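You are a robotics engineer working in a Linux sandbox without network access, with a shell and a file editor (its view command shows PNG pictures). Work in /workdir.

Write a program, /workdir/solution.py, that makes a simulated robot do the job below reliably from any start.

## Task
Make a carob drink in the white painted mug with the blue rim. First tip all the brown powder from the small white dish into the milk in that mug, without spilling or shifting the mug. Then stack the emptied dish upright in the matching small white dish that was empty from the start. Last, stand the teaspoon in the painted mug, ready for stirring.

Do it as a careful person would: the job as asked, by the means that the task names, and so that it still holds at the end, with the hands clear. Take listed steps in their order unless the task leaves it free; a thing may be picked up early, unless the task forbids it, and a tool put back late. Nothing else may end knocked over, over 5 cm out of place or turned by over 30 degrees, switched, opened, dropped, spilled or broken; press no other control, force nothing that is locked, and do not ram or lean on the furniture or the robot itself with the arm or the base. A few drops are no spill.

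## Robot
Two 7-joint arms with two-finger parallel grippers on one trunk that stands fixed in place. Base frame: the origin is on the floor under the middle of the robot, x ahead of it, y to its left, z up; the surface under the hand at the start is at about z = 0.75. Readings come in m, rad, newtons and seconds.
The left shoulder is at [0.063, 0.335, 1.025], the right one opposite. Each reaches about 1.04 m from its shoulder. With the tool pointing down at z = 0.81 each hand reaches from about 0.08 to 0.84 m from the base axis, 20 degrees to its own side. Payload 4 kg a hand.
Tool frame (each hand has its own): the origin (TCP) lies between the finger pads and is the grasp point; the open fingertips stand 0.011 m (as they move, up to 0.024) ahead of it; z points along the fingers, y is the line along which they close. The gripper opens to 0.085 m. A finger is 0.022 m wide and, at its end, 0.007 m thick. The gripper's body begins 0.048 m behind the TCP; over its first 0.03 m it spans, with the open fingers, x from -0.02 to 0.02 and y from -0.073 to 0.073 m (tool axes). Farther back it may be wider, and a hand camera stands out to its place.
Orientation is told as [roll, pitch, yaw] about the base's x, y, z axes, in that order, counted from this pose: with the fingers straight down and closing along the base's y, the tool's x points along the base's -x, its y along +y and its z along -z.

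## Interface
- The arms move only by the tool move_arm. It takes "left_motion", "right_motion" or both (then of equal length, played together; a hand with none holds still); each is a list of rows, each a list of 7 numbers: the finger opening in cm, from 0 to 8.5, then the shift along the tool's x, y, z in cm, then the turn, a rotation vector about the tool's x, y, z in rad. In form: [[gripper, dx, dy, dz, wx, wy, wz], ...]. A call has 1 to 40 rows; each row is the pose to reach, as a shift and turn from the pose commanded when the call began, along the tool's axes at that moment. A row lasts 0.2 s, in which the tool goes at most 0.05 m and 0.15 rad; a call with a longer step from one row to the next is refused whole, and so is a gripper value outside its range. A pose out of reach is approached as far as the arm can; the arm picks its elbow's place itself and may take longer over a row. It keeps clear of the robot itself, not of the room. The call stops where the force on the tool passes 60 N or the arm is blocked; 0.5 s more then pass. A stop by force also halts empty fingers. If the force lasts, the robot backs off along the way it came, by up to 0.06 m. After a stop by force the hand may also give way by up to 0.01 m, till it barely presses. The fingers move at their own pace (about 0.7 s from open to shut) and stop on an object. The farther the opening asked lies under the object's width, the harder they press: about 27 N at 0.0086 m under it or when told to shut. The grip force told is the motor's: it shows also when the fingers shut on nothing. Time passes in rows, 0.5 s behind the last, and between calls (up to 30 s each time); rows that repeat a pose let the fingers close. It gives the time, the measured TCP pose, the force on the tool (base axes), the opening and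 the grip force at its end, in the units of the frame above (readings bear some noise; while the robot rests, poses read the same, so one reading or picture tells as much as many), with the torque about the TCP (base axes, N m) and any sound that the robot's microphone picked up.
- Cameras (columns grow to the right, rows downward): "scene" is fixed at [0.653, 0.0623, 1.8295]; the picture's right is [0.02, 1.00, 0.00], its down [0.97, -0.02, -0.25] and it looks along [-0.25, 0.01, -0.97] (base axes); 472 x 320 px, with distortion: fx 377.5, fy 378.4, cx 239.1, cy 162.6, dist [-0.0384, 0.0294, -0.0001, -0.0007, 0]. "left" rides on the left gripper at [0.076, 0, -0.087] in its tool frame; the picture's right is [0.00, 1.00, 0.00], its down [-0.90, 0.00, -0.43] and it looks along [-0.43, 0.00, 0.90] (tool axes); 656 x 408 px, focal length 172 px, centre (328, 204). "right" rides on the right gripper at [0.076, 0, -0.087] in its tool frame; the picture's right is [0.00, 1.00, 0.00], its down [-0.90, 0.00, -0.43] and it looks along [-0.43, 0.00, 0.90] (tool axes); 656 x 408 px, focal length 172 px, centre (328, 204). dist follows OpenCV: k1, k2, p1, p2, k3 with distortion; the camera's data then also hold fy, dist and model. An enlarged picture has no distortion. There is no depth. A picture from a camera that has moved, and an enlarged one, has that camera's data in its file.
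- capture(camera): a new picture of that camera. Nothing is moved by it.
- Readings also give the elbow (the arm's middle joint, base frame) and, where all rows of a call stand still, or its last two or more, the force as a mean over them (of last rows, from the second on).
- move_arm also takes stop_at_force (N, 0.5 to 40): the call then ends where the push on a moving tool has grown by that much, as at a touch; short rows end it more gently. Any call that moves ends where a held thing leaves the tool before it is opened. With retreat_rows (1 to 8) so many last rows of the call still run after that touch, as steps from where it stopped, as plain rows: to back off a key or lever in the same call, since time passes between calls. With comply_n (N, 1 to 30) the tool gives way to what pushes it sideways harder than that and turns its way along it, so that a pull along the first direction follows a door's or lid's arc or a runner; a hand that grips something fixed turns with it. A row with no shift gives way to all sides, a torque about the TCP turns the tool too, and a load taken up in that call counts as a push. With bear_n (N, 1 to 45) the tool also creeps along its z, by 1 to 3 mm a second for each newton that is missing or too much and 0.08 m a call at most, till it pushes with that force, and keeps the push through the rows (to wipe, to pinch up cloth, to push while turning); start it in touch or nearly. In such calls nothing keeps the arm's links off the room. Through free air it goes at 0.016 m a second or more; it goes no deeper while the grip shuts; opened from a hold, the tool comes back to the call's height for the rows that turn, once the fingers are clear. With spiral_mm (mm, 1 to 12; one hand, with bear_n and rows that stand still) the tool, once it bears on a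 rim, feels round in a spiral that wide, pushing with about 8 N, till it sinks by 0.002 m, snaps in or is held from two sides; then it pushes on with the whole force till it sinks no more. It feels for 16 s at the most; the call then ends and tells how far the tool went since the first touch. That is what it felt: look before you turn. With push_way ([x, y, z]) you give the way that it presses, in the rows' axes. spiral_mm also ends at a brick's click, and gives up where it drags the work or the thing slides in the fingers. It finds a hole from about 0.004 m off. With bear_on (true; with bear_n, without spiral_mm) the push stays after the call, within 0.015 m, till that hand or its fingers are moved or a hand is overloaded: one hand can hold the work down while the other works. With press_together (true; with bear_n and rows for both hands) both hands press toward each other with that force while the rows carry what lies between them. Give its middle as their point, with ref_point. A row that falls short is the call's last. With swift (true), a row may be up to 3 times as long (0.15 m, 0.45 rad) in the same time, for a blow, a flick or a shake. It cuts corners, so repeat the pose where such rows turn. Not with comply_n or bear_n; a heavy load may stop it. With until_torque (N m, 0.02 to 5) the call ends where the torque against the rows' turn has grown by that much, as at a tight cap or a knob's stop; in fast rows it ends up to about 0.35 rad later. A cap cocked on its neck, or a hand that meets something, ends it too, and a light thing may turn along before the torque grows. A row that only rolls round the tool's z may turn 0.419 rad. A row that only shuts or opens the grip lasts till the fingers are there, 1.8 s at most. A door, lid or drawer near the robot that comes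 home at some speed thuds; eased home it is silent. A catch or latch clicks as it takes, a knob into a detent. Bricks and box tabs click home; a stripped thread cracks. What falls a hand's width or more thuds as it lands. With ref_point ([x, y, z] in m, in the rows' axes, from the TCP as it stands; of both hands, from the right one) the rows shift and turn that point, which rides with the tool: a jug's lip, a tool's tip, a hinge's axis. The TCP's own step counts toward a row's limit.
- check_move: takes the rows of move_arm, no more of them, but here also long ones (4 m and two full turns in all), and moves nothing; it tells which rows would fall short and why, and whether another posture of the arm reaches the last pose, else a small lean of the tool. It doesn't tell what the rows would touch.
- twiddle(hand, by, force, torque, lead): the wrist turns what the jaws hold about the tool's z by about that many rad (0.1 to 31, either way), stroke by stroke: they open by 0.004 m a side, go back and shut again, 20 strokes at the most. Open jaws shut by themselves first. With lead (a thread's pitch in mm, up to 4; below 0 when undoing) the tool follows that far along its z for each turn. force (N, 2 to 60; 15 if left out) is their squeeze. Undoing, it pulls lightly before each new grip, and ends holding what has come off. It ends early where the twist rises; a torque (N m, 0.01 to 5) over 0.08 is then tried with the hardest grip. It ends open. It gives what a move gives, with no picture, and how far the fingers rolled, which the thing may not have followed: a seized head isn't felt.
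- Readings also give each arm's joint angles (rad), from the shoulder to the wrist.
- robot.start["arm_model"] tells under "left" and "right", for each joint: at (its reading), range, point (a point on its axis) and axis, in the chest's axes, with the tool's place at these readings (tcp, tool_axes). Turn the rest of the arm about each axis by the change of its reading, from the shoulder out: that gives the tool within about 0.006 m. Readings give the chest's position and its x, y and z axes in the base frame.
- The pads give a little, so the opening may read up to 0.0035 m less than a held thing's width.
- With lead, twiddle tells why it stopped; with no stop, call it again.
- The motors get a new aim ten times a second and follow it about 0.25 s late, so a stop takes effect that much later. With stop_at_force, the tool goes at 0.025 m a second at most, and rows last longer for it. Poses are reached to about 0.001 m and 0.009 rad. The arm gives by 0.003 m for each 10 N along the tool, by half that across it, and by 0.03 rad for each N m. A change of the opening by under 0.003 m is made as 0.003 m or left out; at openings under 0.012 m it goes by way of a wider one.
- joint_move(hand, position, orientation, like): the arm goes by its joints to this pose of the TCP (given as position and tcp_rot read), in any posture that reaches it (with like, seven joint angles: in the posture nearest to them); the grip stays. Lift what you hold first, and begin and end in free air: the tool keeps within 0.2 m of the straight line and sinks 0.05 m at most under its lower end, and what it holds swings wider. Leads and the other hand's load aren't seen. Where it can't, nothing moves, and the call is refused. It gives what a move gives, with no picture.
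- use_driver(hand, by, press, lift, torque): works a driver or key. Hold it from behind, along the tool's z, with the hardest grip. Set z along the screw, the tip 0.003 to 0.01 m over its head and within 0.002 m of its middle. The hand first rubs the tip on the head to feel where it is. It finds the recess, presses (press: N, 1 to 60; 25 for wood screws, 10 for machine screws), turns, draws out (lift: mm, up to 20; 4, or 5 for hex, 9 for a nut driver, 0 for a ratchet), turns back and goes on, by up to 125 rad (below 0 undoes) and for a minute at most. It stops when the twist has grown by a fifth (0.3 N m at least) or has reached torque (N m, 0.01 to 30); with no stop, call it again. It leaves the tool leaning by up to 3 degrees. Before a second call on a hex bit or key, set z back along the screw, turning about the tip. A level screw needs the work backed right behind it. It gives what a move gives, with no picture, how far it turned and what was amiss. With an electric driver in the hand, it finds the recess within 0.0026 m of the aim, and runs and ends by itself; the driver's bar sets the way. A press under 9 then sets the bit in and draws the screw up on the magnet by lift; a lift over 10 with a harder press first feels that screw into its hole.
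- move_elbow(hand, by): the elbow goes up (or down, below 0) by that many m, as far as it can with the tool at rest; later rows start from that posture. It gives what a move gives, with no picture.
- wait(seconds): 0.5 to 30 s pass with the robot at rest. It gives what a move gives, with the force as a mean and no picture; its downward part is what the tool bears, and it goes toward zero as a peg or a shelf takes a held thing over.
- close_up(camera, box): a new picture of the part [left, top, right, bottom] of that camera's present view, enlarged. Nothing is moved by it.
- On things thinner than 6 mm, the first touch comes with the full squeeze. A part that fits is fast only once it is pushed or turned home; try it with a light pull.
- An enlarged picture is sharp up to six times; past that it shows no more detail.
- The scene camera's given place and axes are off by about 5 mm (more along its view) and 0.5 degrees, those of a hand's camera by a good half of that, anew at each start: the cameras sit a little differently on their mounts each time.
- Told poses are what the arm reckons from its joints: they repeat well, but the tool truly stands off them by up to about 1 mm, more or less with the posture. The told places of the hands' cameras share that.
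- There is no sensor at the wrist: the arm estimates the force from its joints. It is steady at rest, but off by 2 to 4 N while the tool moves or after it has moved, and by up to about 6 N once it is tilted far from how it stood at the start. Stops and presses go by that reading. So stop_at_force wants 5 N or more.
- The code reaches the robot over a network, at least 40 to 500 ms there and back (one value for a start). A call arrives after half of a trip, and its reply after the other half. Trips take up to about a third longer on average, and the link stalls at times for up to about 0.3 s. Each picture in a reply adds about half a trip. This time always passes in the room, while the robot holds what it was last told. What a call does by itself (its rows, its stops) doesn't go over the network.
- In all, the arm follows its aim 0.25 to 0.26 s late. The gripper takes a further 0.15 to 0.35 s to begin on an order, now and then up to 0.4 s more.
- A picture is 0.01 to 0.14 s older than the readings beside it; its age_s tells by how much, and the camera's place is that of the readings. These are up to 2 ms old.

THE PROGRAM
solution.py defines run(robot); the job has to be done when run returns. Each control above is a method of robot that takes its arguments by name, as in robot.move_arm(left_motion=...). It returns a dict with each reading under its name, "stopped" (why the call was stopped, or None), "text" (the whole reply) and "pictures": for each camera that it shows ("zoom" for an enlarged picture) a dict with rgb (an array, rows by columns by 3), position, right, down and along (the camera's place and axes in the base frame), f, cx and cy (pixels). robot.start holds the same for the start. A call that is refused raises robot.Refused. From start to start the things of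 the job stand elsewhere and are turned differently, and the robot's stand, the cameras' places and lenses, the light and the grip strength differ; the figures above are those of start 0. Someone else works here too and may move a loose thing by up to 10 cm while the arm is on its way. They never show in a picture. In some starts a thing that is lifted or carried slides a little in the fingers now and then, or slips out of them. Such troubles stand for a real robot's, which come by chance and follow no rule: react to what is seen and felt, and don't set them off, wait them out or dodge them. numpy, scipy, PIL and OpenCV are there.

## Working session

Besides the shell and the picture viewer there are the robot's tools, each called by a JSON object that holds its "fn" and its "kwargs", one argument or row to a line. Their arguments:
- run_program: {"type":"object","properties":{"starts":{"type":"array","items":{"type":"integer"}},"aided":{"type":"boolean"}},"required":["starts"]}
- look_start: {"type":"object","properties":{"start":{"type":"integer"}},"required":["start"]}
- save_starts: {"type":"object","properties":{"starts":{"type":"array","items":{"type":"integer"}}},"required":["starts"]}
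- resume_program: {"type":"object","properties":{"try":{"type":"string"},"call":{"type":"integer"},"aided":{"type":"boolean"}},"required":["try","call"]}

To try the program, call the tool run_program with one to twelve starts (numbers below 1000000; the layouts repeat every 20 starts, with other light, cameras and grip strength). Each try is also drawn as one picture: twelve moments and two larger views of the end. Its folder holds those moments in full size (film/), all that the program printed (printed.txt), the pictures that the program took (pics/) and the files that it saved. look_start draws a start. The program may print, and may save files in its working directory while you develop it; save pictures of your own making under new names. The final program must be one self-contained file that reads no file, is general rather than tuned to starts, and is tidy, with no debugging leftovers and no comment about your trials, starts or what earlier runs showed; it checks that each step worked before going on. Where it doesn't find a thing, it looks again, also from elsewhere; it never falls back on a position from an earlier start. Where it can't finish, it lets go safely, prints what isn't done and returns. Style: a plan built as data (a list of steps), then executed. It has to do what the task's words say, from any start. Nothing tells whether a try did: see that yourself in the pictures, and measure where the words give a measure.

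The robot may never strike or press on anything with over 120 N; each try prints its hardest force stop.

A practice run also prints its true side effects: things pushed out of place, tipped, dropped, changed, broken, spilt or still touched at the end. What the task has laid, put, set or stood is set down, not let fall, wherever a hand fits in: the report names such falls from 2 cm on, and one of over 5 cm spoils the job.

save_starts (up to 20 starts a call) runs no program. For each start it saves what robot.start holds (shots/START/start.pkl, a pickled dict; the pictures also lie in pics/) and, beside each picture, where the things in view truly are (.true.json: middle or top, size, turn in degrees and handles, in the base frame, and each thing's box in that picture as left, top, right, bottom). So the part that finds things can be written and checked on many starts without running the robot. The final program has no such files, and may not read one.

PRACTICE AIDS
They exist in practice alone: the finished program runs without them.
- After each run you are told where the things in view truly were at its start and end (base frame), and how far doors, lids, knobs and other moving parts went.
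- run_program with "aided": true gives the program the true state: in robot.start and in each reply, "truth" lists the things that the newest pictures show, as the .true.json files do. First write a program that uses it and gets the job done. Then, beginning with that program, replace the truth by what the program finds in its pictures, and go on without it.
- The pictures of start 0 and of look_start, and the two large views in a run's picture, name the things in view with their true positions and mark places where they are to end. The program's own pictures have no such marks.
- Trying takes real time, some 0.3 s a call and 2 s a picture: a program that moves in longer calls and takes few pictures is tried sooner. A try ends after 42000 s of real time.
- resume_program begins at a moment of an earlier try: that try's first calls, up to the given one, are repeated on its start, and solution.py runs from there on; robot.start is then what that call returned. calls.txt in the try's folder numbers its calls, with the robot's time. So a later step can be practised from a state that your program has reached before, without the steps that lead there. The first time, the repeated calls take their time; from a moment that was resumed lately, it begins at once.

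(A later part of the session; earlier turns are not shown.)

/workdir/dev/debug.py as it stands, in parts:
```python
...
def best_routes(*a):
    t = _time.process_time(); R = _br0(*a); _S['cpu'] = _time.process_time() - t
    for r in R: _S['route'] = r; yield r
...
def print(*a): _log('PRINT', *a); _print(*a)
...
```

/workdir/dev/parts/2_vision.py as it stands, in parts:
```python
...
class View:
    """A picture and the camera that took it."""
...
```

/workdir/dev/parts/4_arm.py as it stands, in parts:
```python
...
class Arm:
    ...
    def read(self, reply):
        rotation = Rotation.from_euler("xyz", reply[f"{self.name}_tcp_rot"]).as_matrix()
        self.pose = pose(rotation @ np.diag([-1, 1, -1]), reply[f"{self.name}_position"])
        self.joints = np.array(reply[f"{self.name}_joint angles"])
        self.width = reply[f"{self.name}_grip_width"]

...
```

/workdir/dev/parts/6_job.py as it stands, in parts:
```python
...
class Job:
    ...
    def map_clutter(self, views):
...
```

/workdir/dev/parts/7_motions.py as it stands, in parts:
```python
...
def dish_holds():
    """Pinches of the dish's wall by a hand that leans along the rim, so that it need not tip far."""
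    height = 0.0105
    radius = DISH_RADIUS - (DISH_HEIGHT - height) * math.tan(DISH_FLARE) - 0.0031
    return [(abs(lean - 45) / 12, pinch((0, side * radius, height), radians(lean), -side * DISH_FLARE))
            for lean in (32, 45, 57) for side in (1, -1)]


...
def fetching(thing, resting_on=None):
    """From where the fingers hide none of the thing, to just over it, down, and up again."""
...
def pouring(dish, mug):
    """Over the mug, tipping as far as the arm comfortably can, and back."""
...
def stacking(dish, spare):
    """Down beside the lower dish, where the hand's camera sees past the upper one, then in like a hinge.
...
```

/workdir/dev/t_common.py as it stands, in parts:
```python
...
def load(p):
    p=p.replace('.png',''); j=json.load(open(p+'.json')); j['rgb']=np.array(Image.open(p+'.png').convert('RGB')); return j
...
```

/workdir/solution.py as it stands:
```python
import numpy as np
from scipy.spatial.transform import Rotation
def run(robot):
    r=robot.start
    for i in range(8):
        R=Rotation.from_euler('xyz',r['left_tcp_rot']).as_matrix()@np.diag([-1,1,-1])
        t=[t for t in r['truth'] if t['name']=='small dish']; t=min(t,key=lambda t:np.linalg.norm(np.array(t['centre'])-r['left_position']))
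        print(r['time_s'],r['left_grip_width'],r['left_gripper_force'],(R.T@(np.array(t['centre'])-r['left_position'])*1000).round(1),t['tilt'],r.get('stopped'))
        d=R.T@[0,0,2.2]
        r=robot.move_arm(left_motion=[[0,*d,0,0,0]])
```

{"fn": "resume_program", "kwargs": {
  "try": "019_start59",
  "call": 63,
  "aided": true
}}

```text
start 59: the program ran to its end; ended at 132 s after 8 calls; force stops 0; side effects: carob dish was dropped, not set down; picture: runs/020_start59/film.png
truly, at the start (base frame, m): small dish middle [0.528, 0.349, 0.763], turned 172.0 degrees; painted mug middle [0.66, -0.003, 0.801], turned 125.0 degrees; small dish middle [0.677, 0.141, 0.763], turned -151.0 degrees; teaspoon middle [0.452, -0.39, 0.757], turned -122.0 degrees; coaster middle [0.562, -0.385, 0.753], turned -78.0 degrees
truly, at the end (base frame, m): small dish middle [0.583, 0.183, 0.763], turned 168.0 degrees; painted mug middle [0.66, -0.003, 0.801], turned 125.0 degrees; small dish middle [0.677, 0.141, 0.763], turned -151.0 degrees; teaspoon middle [0.452, -0.39, 0.757], turned -122.0 degrees; lid middle [0.702, 0.275, 0.849], turned -75.0 degrees; carob jar middle [0.702, 0.275, 0.801], turned -75.0 degrees; lid middle [0.867, 0.29, 0.951], turned -78.0 degrees; almond drink carton middle [0.867, 0.29, 0.851], turned -78.0 degrees; kitchen scale middle [0.622, 0.5, 0.759], turned -87.0 degrees; syrup bottle flip lid middle [0.942, 0.12, 0.921], turned to -0.0 degrees (shut 0.0, open 150.0); coaster middle [0.562, -0.385, 0.753], turned -78.0 degrees; syrup bottle middle [0.942, 0.12, 0.833], turned -96.0 degrees; lid middle [0.917, 0.43, 0.859], turned -82.0 degrees; lid middle [0.947, 0.015, 0.844], turned -80.0 degrees; almonds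 jar middle [0.917, 0.43, 0.806], turned -82.0 degrees; spice jar middle [0.947, 0.015, 0.8], turned -80.0 degrees
truly, parts that move: kitchen scale tare button slides from 0 (shut) to 2 (open) mm: -0 at the start, -0 to -0 on the way, -0 at the end; syrup bottle flip lid turns from 0 (shut) to 150 (open) degrees: -0 at the start, -0 to -0 on the way, -0 at the end
124.0 0.0061 31.7 [-14.8  37.8  22.1] 4 None
124.9 0.0061 31.5 [-15.5  37.7  22. ] 4 None
125.8 0.0061 31.7 [-15.8  37.3  22.2] 4 None
126.9 0.0061 31.8 [-15.6  37.3  21.9] 4 None
127.8 0.0061 31.1 [-15.6  38.1  21.9] 4 None
129.2 0.0 26.8 [-95.5 -23.7  88.4] 0 stopped in row 1 (left hand): the held thing left the tool; the commanded pose is now the measured one
130.0 0.0 26.6 [-110.5  -26.7   98.1] 0 stopped in row 1 (left hand): the held thing left the tool; the commanded pose is now the measured one
130.9 0.0 26.2 [-128.7  -30.9  110. ] 0 None
```

```bash
cd /workdir; cat >> dev/t_data.py <<'E'
def unpack(d):
    v=View.__new__(View); v.__dict__.update(d); v.rgb=v.log; v.log=np.log(v.log.astype(np.float32)+16)
    v.clear=np.unpackbits(v.clear)[:v.log.shape[0]*v.log.shape[1]].reshape(v.log.shape[:2]).astype(np.float32); return v
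class _F: pass
def state(run):
    d=pickle.load(open(sorted(glob.glob(f'/workdir/runs/{run}/state*.pkl'),key=lambda f:(len(f),f))[0],'rb')); r=_F(); r.start=d['start']; job=Job(r)
    for t,p in zip(job.things,d['poses']): t.pose,t.lost=p,False
    job.views=[unpack(v) for v in d['views']]; job.map_clutter(job.views); return job
def draw(job,k=2):
    H=(job.clutter==0).sum(2)*MAP_CELL
    im=cv2.applyColorMap((np.clip(H/0.2,0,1)*255).astype(np.uint8),cv2.COLORMAP_TURBO)[...,::-1].copy(); im[H==0]=255; im[(job.room==0)&(H==0)]=200
    im=cv2.resize(im,None,fx=k,fy=k,interpolation=cv2.INTER_NEAREST); im[-1]=0; im[:,-1]=0; return im
def describe(R,holds):
    if not R: return 'NONE'
    r=R[0]; return f'{r.arm.name} hold{[i for i,h in enumerate(holds) if h[1] is r.hold][0]} cost {r.cost:.1f} '+' '.join(str(np.degrees(c).round().astype(int)) for c,_ in r.legs)
E
cat > /tmp/t.py <<'E'
exec(open('/workdir/dev/t_data.py').read())
J=[state(f'019_start{s}') for s in (50,55,57,58)]
Image.fromarray(np.hstack([draw(j) for j in J])).save('pics/hmaps.png')
job=J[-1]; H=dish_holds(); M=[fetching(job.dish),pouring(job.dish,job.mug),stacking(job.dish,job.spare)]
print(((job.clutter==0).sum(2)*8)[54:66,118:130])
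for arm in job.arms:
  for ms in ([0],[0,1],[0,2]):
    R=best_routes(job,[arm],job.dish,H,[M[i] for i in ms]); print(ms,len(R),describe(R,H),Counter([i for i,h in enumerate(H) if h[1] is r.hold][0] for r in R))
E
python3 /tmp/t.py
```

```text
[[  0   0   0   0   0   0   0   0   0   0   0   0]
 [  0   0   0   0  16  16  16   8   0   0   0   0]
 [  0   0 104 120 120 120 112  88  32   0   0   0]
 [ 24  72 128 128 128 128 128 120 112 104  40   0]
 [ 24  88 128 128 128 128 128 120 120 112  40   0]
 [ 64 104 128 128 128 128 128 120 120 112  40   0]
 [ 64 104 128 128 128 128 128 120 120 112  24   0]
 [ 72 104 120 128 128 128 128 120 120  88   8   0]
 [ 72  96 112 120 120 120 120 120 120  72   0   0]
 [ 72  88  96 112 112 112 112 104 104   0   0   0]
 [ 56  56  64  88  88  88  88  80  80   0   0   0]
 [  0  40  40  40  40  32  32  16   8   0   0   0]]
[0] 24 left hold3 cost 0.4 [255] Counter({3: 6, 1: 6, 5: 4, 2: 4, 0: 3, 4: 1})
[0, 1] 24 left hold4 cost 11.4 [330] [225  55 148] Counter({2: 12, 5: 9, 4: 3})
[0, 2] 0 NONE Counter()
[0] 24 right hold2 cost 0.9 [105] Counter({3: 6, 2: 4, 0: 4, 5: 4, 1: 4, 4: 2})
[0, 1] 17 right hold5 cost 21.1 [75] [135  80 136] Counter({5: 8, 3: 5, 4: 4})
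[0, 2] 0 NONE Counter()
```

View /workdir/pics/hmaps.png

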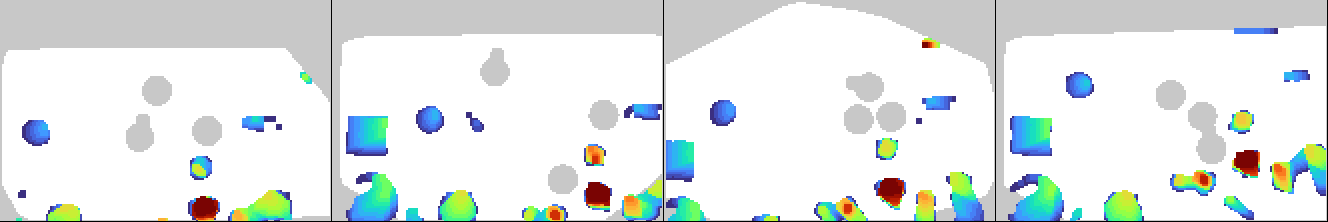

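```bash
cd /workdir && wc -l dev/parts/* && cat dev/build.sh
```

```text
  140 dev/parts/1_head.py
  214 dev/parts/2_vision.py
   93 dev/parts/3_things.py
  208 dev/parts/4_arm.py
  160 dev/parts/5_planner.py
  109 dev/parts/6_job.py
  144 dev/parts/7_motions.py
  253 dev/parts/8_steps.py
 1321 total
#!/bin/sh
cd /workdir; cat dev/parts/*.py > solution.py
for x in "$@"; do cat dev/$x.py >> solution.py; done
python3 -m py_compile solution.py && wc -l solution.py
```

```bash
cd /workdir && cat dev/parts/1_* dev/parts/2_* dev/parts/3_*
```

```text
"""Make a carob drink: tip the powder into the mug, stack the dishes, stand the spoon in the mug.

The job is the list PLAN at the end of this file. Things are found by fitting their outlines to
the pictures; hand poses are chosen by playing the arm's motion through against a height map.
Lengths are in metres, angles in radians, and poses are 4 x 4 matrices.
"""
import copy
import itertools
import math
from collections import Counter
from dataclasses import dataclass, replace
from functools import cache, partial
from math import pi, radians
from typing import Callable

import cv2
import numpy as np
from scipy import ndimage
from scipy.spatial.distance import cdist
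from scipy.spatial.transform import Rotation

TABLE_Z = 0.75
WORK_AREA = (np.array([0.22, -0.66]), np.array([1.10, 0.66]))
MAP_CELL = 0.008
GOOD_FIT = 0.6  # least match of an outline, from 0 to 1
BROWN = 0.22  # least log ratio of red to blue of the powder, against the table

DISH_RADIUS, DISH_MOUTH_RADIUS, DISH_FOOT_RADIUS, DISH_HEIGHT = 0.0425, 0.039, 0.038, 0.026
DISH_FLARE = radians(10)
NESTED_HEIGHT = 0.021  # foot of the upper dish over the foot of the lower one
MUG_RADIUS, MUG_INNER_RADIUS, MUG_HEIGHT, MUG_FLOOR = 0.0405, 0.036, 0.103, 0.006
DRY_DEPTH = 0.011  # how far under the mug's rim the fingers may go
HANDLE_LINE = np.array([(46, 0, 89), (55, 0, 91), (65, 0, 86), (71, 0, 75), (73, 0, 62), (70, 0, 50),
                        (62, 0, 42), (48, 0, 34)]) / 1000
# The spoon as it lies, from the handle's end to the tip: place along it, half width, height.
SPOON_PROFILE = np.array([
    (-70, 0, 2), (-69, 2.8, 2), (-66, 4.3, 1.5), (-55, 4.2, 1.2), (-45, 4.1, 1.8), (-35, 3.8, 3.5),
    (-20, 3.2, 7), (0, 2.3, 11), (13, 1.8, 13), (20, 2, 13), (24, 3.5, 11.5), (27, 7.8, 10),
    (31, 10.8, 9.5), (38, 13.4, 9.5), (46, 14.3, 9.5), (54, 13.2, 9.5), (62, 10.2, 9.5),
    (68, 5.4, 9.5), (70, 0, 9.5)]) / 1000
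SPOON_SLOPE = radians(71)  # as it is set into the mug

FINGER_TIP, FINGER_HALF_WIDTH = 0.024, 0.011
CAMERA_PLACE = np.array([0.0763, 0.0, -0.086])
CAMERA_AXES = np.array([[0, 1, 0], [-0.9028, 0, -0.43], [-0.43, 0, 0.9028]])
# Spheres that cover the hand with its jaws ajar, the two finger pads first: x, y, z, radius.
HAND = np.array([(0, side * y, z, radius) for y, z, radius in
                 ((10, 11, 12), (20, -18, 18), (36, -40, 18), (50, -66, 18), (28, -85, 26)) for side in (1, -1)]
                + [(0, 0, -50, 22), (0, 0, -100, 40), (0, 0, -140, 46), (0, 0, -190, 50), (0, 0, -250, 50),
                   (0, 0, -310, 65), (82, 0, -100, 20), (55, 0, -105, 16)]) / 1000
ARM_RADII = np.r_[HAND[:, 3], np.full(10, 0.06)]
EASY_POSTURE = (-0.3, 0.0, 0.0, 2.0, -0.8, 1.2, 1.8)
WIDE_OPEN, AJAR = 0.085, 0.022
EMPTY_GRIP, WIDEST_GRIP = 0.0012, 0.013
ON_EDGE = 0.0045  # a narrower grip holds the spoon's handle by its flat faces
EASY_REACH = 0.58
FREE_AIR_Z = 1.12

# Paces, as the shift and the turn of one row.
BRISK, CARRYING, GENTLE = (0.04, 0.12), (0.025, 0.09), (0.012, 0.07)
POURING, EASING, CREEPING = (0.01, 0.044), (0.003, 0.03), (0.0008, 0.02)
CARRY_HEIGHT = 0.13  # of a carried thing over the table, clear of the mug
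ATTEMPTS = 10  # at each step
SPECK = 2e-6  # an area of powder too small to be a crumb
OVERVIEW = (128, 10, 528, 259)  # the part of a hand camera's field that lies ahead of the gripper
BEAM = 24  # routes that the planner follows up
LEAD = 3  # stretches that lead up to a motion
X, Y, Z = np.eye(3)


# ---------------------------------------------------------------------------- geometry

def pose(rotation=np.eye(3), place=(0, 0, 0)):
    """One pose, or a stack of them."""
    rotation, place = np.asarray(rotation), np.asarray(place)
    result = np.zeros(np.broadcast_shapes(rotation.shape[:-2], place.shape[:-1]) + (4, 4))
    result[..., :3, :3], result[..., :3, 3], result[..., 3, 3] = rotation, place, 1
    return result


def turn(axis, angle):
    return pose(Rotation.from_rotvec(np.multiply.outer(angle, axis)).as_matrix())


def shift(by):
    return pose(place=by)


def raised(poses, by):
    return shift(by * Z) @ poses


def apply(poses, points):
    """The points (n x 3) as each of the poses places them."""
    return points @ np.swapaxes(poses[..., :3, :3], -1, -2) + poses[..., None, :3, 3]


def pinned(orientation, point, place):
    """The pose of this orientation that brings its own `point` to `place`."""
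    return shift(place) @ orientation @ shift(-np.asarray(point))


def difference(start, end):
    """Shift and rotation vector from one pose to another, in base axes."""
    rotation = end[..., :3, :3] @ np.swapaxes(start[..., :3, :3], -1, -2)
    return end[..., :3, 3] - start[..., :3, 3], Rotation.from_matrix(rotation).as_rotvec()


def apart(start, end):
    """Distance and angle between poses."""
    return tuple(np.linalg.norm(part, axis=-1) for part in difference(start, end))


def displaced(start, by, about):
    return pose(Rotation.from_rotvec(about).as_matrix() @ start[..., :3, :3], start[..., :3, 3] + by)


def between(start, end, share):
    return displaced(start, *(part * share for part in difference(start, end)))


def unit(vectors):
    return vectors / np.maximum(np.linalg.norm(vectors, axis=-1, keepdims=True), 1e-12)


def circle(radius, height, count=48):
    angle = np.arange(count) * 2 * pi / count
    return np.column_stack([radius * np.cos(angle), radius * np.sin(angle), np.full(count, height)])


def grid(low, high, cell, z):
    """Points of a level grid, indexed by x and then by y."""
    x, y = (np.arange(a, b + cell / 2, cell) for a, b in zip(low, high))
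    return np.stack(np.broadcast_arrays(x[:, None], y[None, :], z), axis=-1)


def tilt_of(place):
    return math.acos(np.clip(place[2, 2], -1, 1))


# ---------------------------------------------------------------------------- seeing

class View:
    """A picture and the camera that took it."""

    def __init__(self, picture):
        self.eye = np.array(picture["position"], float)
        self.axes = np.array([picture["right"], picture["down"], picture["along"]], float)
        self.focal = np.array([picture["f"], picture.get("fy", picture["f"])])
        self.centre = np.array([picture["cx"], picture["cy"]]) - 0.5
        self.distortion = picture.get("dist")
        self.log = np.log(np.asarray(picture["rgb"], np.float32) + 16)
        self.size = np.array(self.log.shape[1::-1])
        self.clear = np.ones(self.log.shape[:2], np.float32)  # 0 where the robot is in the way

    def moved(self, by):
        """Move the camera by a transform of the base frame."""
        self.eye, self.axes = by[:3, :3] @ self.eye + by[:3, 3], self.axes @ by[:3, :3].T
        return self

    def project(self, points):
        local = (points - self.eye) @ self.axes.T
        flat = local[..., :2] / np.maximum(local[..., 2:], 1e-3)
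        if self.distortion is not None:
            square = np.minimum((flat ** 2).sum(-1, keepdims=True), 1.5)
            flat = flat * (1 + self.distortion[0] * square + self.distortion[1] * square ** 2)
        return flat * self.focal + self.centre

    def scale(self, point):
        """Pixels per metre at a point."""
        return self.focal[0] / max((point - self.eye) @ self.axes[2], 0.03)

    def sample(self, image, points, border=cv2.BORDER_CONSTANT):
        """The values that an image of this view has where it shows the points."""
        pixels = np.clip(self.project(points), -9, 9999).astype(np.float32)
        values = cv2.remap(image, pixels.reshape(-1, *pixels.shape[-2:]), None, cv2.INTER_LINEAR,
                           borderMode=border)
        return values.reshape(points.shape[:-1] + image.shape[2:])

    def hide_hull(self, corners):
        cv2.fillConvexPoly(self.clear, cv2.convexHull(self.project(corners).round().astype(np.int32)), 0)

    def hide_spheres(self, centres, radii, depth):
        for centre, radius in zip(centres, radii):
            if (centre - self.eye) @ self.axes[2] > radius and math.dist(centre, self.eye) < depth + radius:
                ray = unit(centre - self.eye)
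                side = unit(np.cross(ray, self.axes[0]))
                self.hide_hull(centre + circle(radius, 0, 16) @ [side, np.cross(ray, side), ray])

    def bare(self):
        """An image that is 1 where the view shows a wide plain surface, such as the table."""
        plain = (np.linalg.norm(edge_field(self.log, 1.2, 0.02), axis=-1) < 0.5).astype(np.uint8)
        plain = cv2.morphologyEx(plain, cv2.MORPH_OPEN, cv2.getStructuringElement(cv2.MORPH_ELLIPSE, (7, 7)))
        _, labels, stats, _ = cv2.connectedComponentsWithStats(plain, connectivity=4)
        wide = plain * (stats[labels, cv2.CC_STAT_AREA] > 0.015 * plain.size)
        return cv2.dilate(wide, np.ones((3, 3), np.uint8)) * self.clear

    def redness(self, near):
        """An image of how much redder (below 0: bluer) the view is than the table near a place."""
        red, _, blue = cv2.split(cv2.GaussianBlur(self.log, (0, 0), 0.8))
        around = near + np.vstack([circle(radius, 0) for radius in (0.05, 0.06, 0.075)])
        around = around[self.sample(self.clear, around) > 0.99]
        return red - blue - np.median(self.sample(red - blue, around) if len(around) else red - blue)


def edge_field(log_image, blur, faint):
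    """Direction of the edge at each pixel as a doubled angle; its length runs to 1 for a clear edge."""
    mixed = cv2.GaussianBlur(cv2.transform(log_image, np.float32([[.3, .5, .2], [.4, 0, -.4]])), (0, 0), blur)
    across, down = (cv2.Scharr(mixed, cv2.CV_32F, *order, scale=blur / 32) for order in ((1, 0), (0, 1)))
    aa, dd, ad = (across ** 2).sum(-1), (down ** 2).sum(-1), (across * down).sum(-1)
    return np.dstack([aa - dd, 2 * ad]) / (aa + dd + faint ** 2)[..., None]


@dataclass
class Outline:
    """The edge of a thing, as one side of a thin tube that runs through the points."""
    points: np.ndarray
    tangents: np.ndarray
    tube: np.ndarray
    headings: tuple = (0.0,)

    def moved(self, by):
        return replace(self, points=apply(by, self.points), tangents=self.tangents @ by[:3, :3].T)

    def match(self, view, edges, poses):
        """For each pose, how well each point of the outline lies on an edge."""
        points = apply(poses, self.points)
        tangents = self.tangents @ np.swapaxes(poses[..., :3, :3], -1, -2)
        points = points + unit(np.cross(points - view.eye, tangents)) * self.tube[:, None]
        u, v = np.moveaxis(unit(view.project(points + 1e-4 * tangents) - view.project(points)), -1, 0)
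        found = view.sample(edges, points)
        return found[..., 0] * (v * v - u * u) - found[..., 1] * 2 * u * v


def rim_outline(radius, height, wall):
    """The outer and the inner edge of a round rim."""
    points = np.tile(circle(radius - wall / 2, height - wall / 2), (2, 1))
    return Outline(points, unit(np.cross(Z, points)), np.repeat([wall / 2, -wall / 2], len(points) // 2))


def curve_outline(corners, count, tube=0.0, headings=(0.0,)):
    """An outline of evenly spaced points along a line through the corners; of a tube, both sides."""
    length = np.r_[0, np.cumsum(np.linalg.norm(np.diff(corners, axis=0), axis=1))]
    along = np.linspace(0, length[-1], count)
    points = np.column_stack([np.interp(along, length, values) for values in corners.T])
    return Outline(points, unit(np.gradient(points, axis=0)), tube * (-1.0) ** np.arange(count), headings)


def pads_outline():
    """The edges of the open finger pads that the hand's camera sees, from that camera's place."""
    lines = [((9.8, 43.4, 10.1), (9.8, 47.9, 10.1)), ((10.9, 48.9, 7), (10.9, 48.9, -22)),
             ((5, 42.4, 12), (-5, 42.4, 12)), ((-10.9, 42.4, 6), (-10.9, 42.4, -19)),
             ((10.9, 44.9, -25.2), (10.9, 47.9, -25.2))]
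    ends = np.array([np.multiply(line, (1, side, 1)) for line in lines for side in (1, -1)]) / 1000
    points = np.vstack([np.linspace(first, last, 8) for first, last in ends]) - CAMERA_PLACE
    return Outline(points, np.repeat(unit(ends[:, 1] - ends[:, 0]), 8, axis=0), np.zeros(len(points)))


ALL_ROUND = tuple(np.radians(np.arange(0, 360, 4)))
DISH_RIM = rim_outline(DISH_RADIUS, DISH_HEIGHT, 0.0035)
MUG_RIM = rim_outline(MUG_RADIUS, MUG_HEIGHT, 0.003)
MUG_HANDLE = curve_outline(HANDLE_LINE, 48, 0.0045, ALL_ROUND)
SPOON_EDGE = curve_outline(np.vstack([SPOON_PROFILE * [1, -1, 1], SPOON_PROFILE[-2::-1]]), 80, 0, ALL_ROUND)
OVERTURNED_SPOON_EDGE = SPOON_EDGE.moved(shift(0.015 * Z) @ turn(Y, radians(3.7)) @ turn(X, pi))
PAD_EDGES = pads_outline()


@dataclass
class Fit:
    pose: np.ndarray
    score: float  # mean match of the part in view
    seen: float  # share of the outline in view

    def good(self):
        return self.seen > 0.3 and self.score > GOOD_FIT


def fit(view, outline, guess, play, pivot=None, faint=0.008, pull=0.01):
    """Fit an outline to a view. `play` is how far the guess may be off along and about the pivot's axes."""
    pivot = guess if pivot is None else pivot
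    random = np.random.default_rng(0)
    play = np.asarray(play, float)
    scale = view.scale(apply(guess, outline.points).mean(0))

    def poses(tries):
        offsets = pose(Rotation.from_rotvec(tries[:, 3:] * play[3:]).as_matrix(), tries[:, :3] * play[:3])
        return pivot @ offsets @ (np.linalg.inv(pivot) @ guess)

    tries = np.vstack([np.zeros(6), random.normal(size=(1500, 6))])
    for blur in (0.0012, 0.0006, 0.0003):
        edges = edge_field(view.log, max(blur * scale, 0.9), faint) * view.clear[..., None]
        for _ in range(7):
            merit = outline.match(view, edges, poses(tries)).mean(1) - pull * (tries ** 2 * (play > 0)).sum(1)
            best = tries[np.argsort(-merit)[:30]]
            first, second, third = best[random.integers(len(best), size=(3, 300))]
            tries = np.vstack([best, first + 0.6 * (second - third) + 0.02 * random.normal(size=first.shape)])
    result = poses(best[:1])
    seen = view.sample(view.clear, apply(result, outline.points)).mean()
    return Fit(result[0], outline.match(view, edges, result).mean() / max(seen, 0.05), seen)


def candidates(views, outline, low, high, count):
    """The likeliest poses of a thing that stands on the table between two corners, best first."""
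    cell, level, margin = 0.002, 0.004, 38
    places = grid(low, high, cell, TABLE_Z)
    rows, columns = places.shape[:2]
    points, tangents = outline.points[::2], outline.tangents[::2]
    points = points + np.cross(tangents, Z) * outline.tube[::2, None]
    levels = np.round(points[:, 2] / level)
    layers = []
    for view in views:
        layers.append({})
        for index in set(levels):
            plane = grid(low - margin * cell, high + (margin + 1) * cell, cell,
                         TABLE_Z + points[levels == index, 2].mean())
            smooth = cv2.GaussianBlur(view.log, (0, 0), max(0.3, 0.3 * cell * view.scale(plane.mean((0, 1)))))
            edges = edge_field(view.sample(smooth, plane, cv2.BORDER_REPLICATE), 0.7, 0.012)
            layers[-1][index] = cv2.split(edges * view.sample(view.clear, plane)[..., None])
    best, best_heading = np.zeros((2, rows, columns), np.float32)
    for angle in outline.headings:
        offsets = np.round(apply(turn(Z, angle), points)[:, :2] / cell).astype(int) + margin
        doubled = 2 * (np.arctan2(tangents[:, 1], tangents[:, 0]) + angle)
        total = np.zeros_like(best)
        for layer in layers:
            score = np.zeros_like(best)
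            for (row, column), index, direction in zip(offsets, levels, doubled):
                for part, weight in zip(layer[index], (math.cos(direction), -math.sin(direction))):
                    cv2.scaleAdd(part[row:row + rows, column:column + columns], weight, score, score)
            # The cameras disagree by some millimetres, so each one's peaks are widened.
            score = np.maximum(score / len(points), 0) ** 2
            total += score + 4 * cv2.dilate(score, np.ones((7, 7), np.uint8))
        best_heading[total > best] = angle
        best = np.maximum(best, total)
    found = []
    while len(found) < count and best.max() > 0.1:
        row, column = np.unravel_index(best.argmax(), best.shape)
        found.append(shift(places[row, column]) @ turn(Z, float(best_heading[row, column])))
        cv2.circle(best, (int(column), int(row)), 20, 0, -1)
    return found


def height_map(views):
    """How high things may stand on each cell (up to where a camera sees past), and which cells are table."""
    masks = [view.bare() for view in views]
    seen_past = np.array([sum(view.sample(mask, grid(*WORK_AREA, MAP_CELL, TABLE_Z + z)) > 0.5
                              for view, mask in zip(views, masks)) for z in np.arange(0, 0.22, MAP_CELL)])
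    regions, _ = ndimage.label(ndimage.binary_erosion(seen_past[0] >= 2, np.ones((3, 3))))
    table = (regions == 1 + np.bincount(regions.ravel(), minlength=2)[1:].argmax()).astype(np.uint8)
    if table.any():
        cv2.fillConvexPoly(table, cv2.convexHull(cv2.findNonZero(table)), 1)
    behind_front_edge = np.maximum.accumulate(table, axis=0)
    return np.logical_and.accumulate(seen_past == 0).sum(0) * MAP_CELL * behind_front_edge, table > 0


# ---------------------------------------------------------------------------- the things

def redness(view, place, points):
    """How much redder than the table the view is at those points of a thing that it shows."""
    points = apply(place, points)
    points = points[view.sample(view.clear, points) > 0.99]
    if not len(points):
        return np.zeros(1)
    return view.sample(view.redness(np.r_[place[:2, 3], TABLE_Z]), points)


def brown_share(view, place):
    floor = np.vstack([circle(radius, 0.012, int(radius * 2000)) for radius in np.arange(0.002, 0.024, 0.003)])
    return (redness(view, place, floor) > BROWN).mean()


def white_rim(view, place):
    return abs(np.median(redness(view, place, DISH_RIM.points))) < 0.1


def looks_like_full_dish(view, place):
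    return white_rim(view, place) and brown_share(view, place) > 0.08


def looks_like_empty_dish(view, place):
    return white_rim(view, place) and brown_share(view, place) < 0.04


def looks_like_mug(view, place):
    return np.percentile(redness(view, place, MUG_RIM.points), 30) < -0.03


def looks_like_spoon(view, place):
    """Steel has no colour of its own."""
    return abs(np.median(redness(view, place, SPOON_PROFILE * [1, 0, 1]))) < BROWN


@dataclass(eq=False)
class Thing:
    name: str
    outlines: list  # one for each way that it may lie, the present one first
    looks_right: callable
    posts: list  # upright cylinders that it fills as it stands: x, radius, height
    spheres: np.ndarray = None  # what it fills in a hand: x, y, z, radius
    play_in_hand: tuple = None  # how far it may settle in a grip, along and about its axes
    pose: np.ndarray = None  # where it was last seen
    home: np.ndarray = None  # where it was last picked up
    lost: bool = True  # it has to be looked for

    @property
    def outline(self):
        return self.outlines[0]

    def is_round(self):
        return len(self.outline.headings) == 1

    def tip(self):
        return self.outline.points[self.outline.points[:, 0].argmax()] * [1, 0, 1]

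    def play(self, by):
        """Room for a fit of the thing as it stands on the table."""
        return [by, by, 0, 0, 0, 0 if self.is_round() else 10 * by]


def make_things():
    ring = np.array([(*centre, 0.018) for centre in (*circle(0.028, DISH_HEIGHT / 2, 8), DISH_HEIGHT / 2 * Z)])
    row = np.array([(x, 0, 0.007, radius) for x, radius in
                    ((-0.03, 0.008), (-0.01, 0.008), (0.012, 0.009), (0.036, 0.015), (0.056, 0.015))])
    dish = [(0, DISH_RADIUS, DISH_HEIGHT)]
    mug = [(0, MUG_RADIUS, MUG_HEIGHT), (0.052, 0.012, 0.096), (0.068, 0.012, 0.09)]
    spoon = [(x, 0.016, 0.014) for x in np.linspace(-0.056, 0.056, 5)]
    return [Thing("painted mug", [MUG_RIM], looks_like_mug, mug),
            Thing("empty dish", [DISH_RIM], looks_like_empty_dish, dish),
            Thing("powder dish", [DISH_RIM], looks_like_full_dish, dish, ring, (.004, .002, .002, .06, .06, 0)),
            Thing("teaspoon", [SPOON_EDGE, OVERTURNED_SPOON_EDGE], looks_like_spoon, spoon, row,
                  (.003, .001, .001, .02, .03, .03))]


def turned_to_handle(views, mug):
    """The mug's pose with its x axis through the handle."""
    turns = turn(Z, np.array(MUG_HANDLE.headings))
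    score = np.zeros(len(turns))
    for view in views:
        rim = fit(view, MUG_RIM, mug, [0.005, 0.005, 0, 0, 0, 0]).pose
        edges = edge_field(view.log, 0.9, 0.012) * view.clear[..., None]
        view = copy.copy(view)
        view.clear = view.clear.copy()
        view.hide_hull(apply(rim, np.vstack([circle(MUG_RADIUS + 0.004, z) for z in (0, MUG_HEIGHT)])))
        beside = view.sample(view.clear, apply(rim @ turns, MUG_HANDLE.points))
        score += ((MUG_HANDLE.match(view, edges, rim @ turns) - 0.2) * beside).mean(1)
    return mug @ turns[score.argmax()]
```

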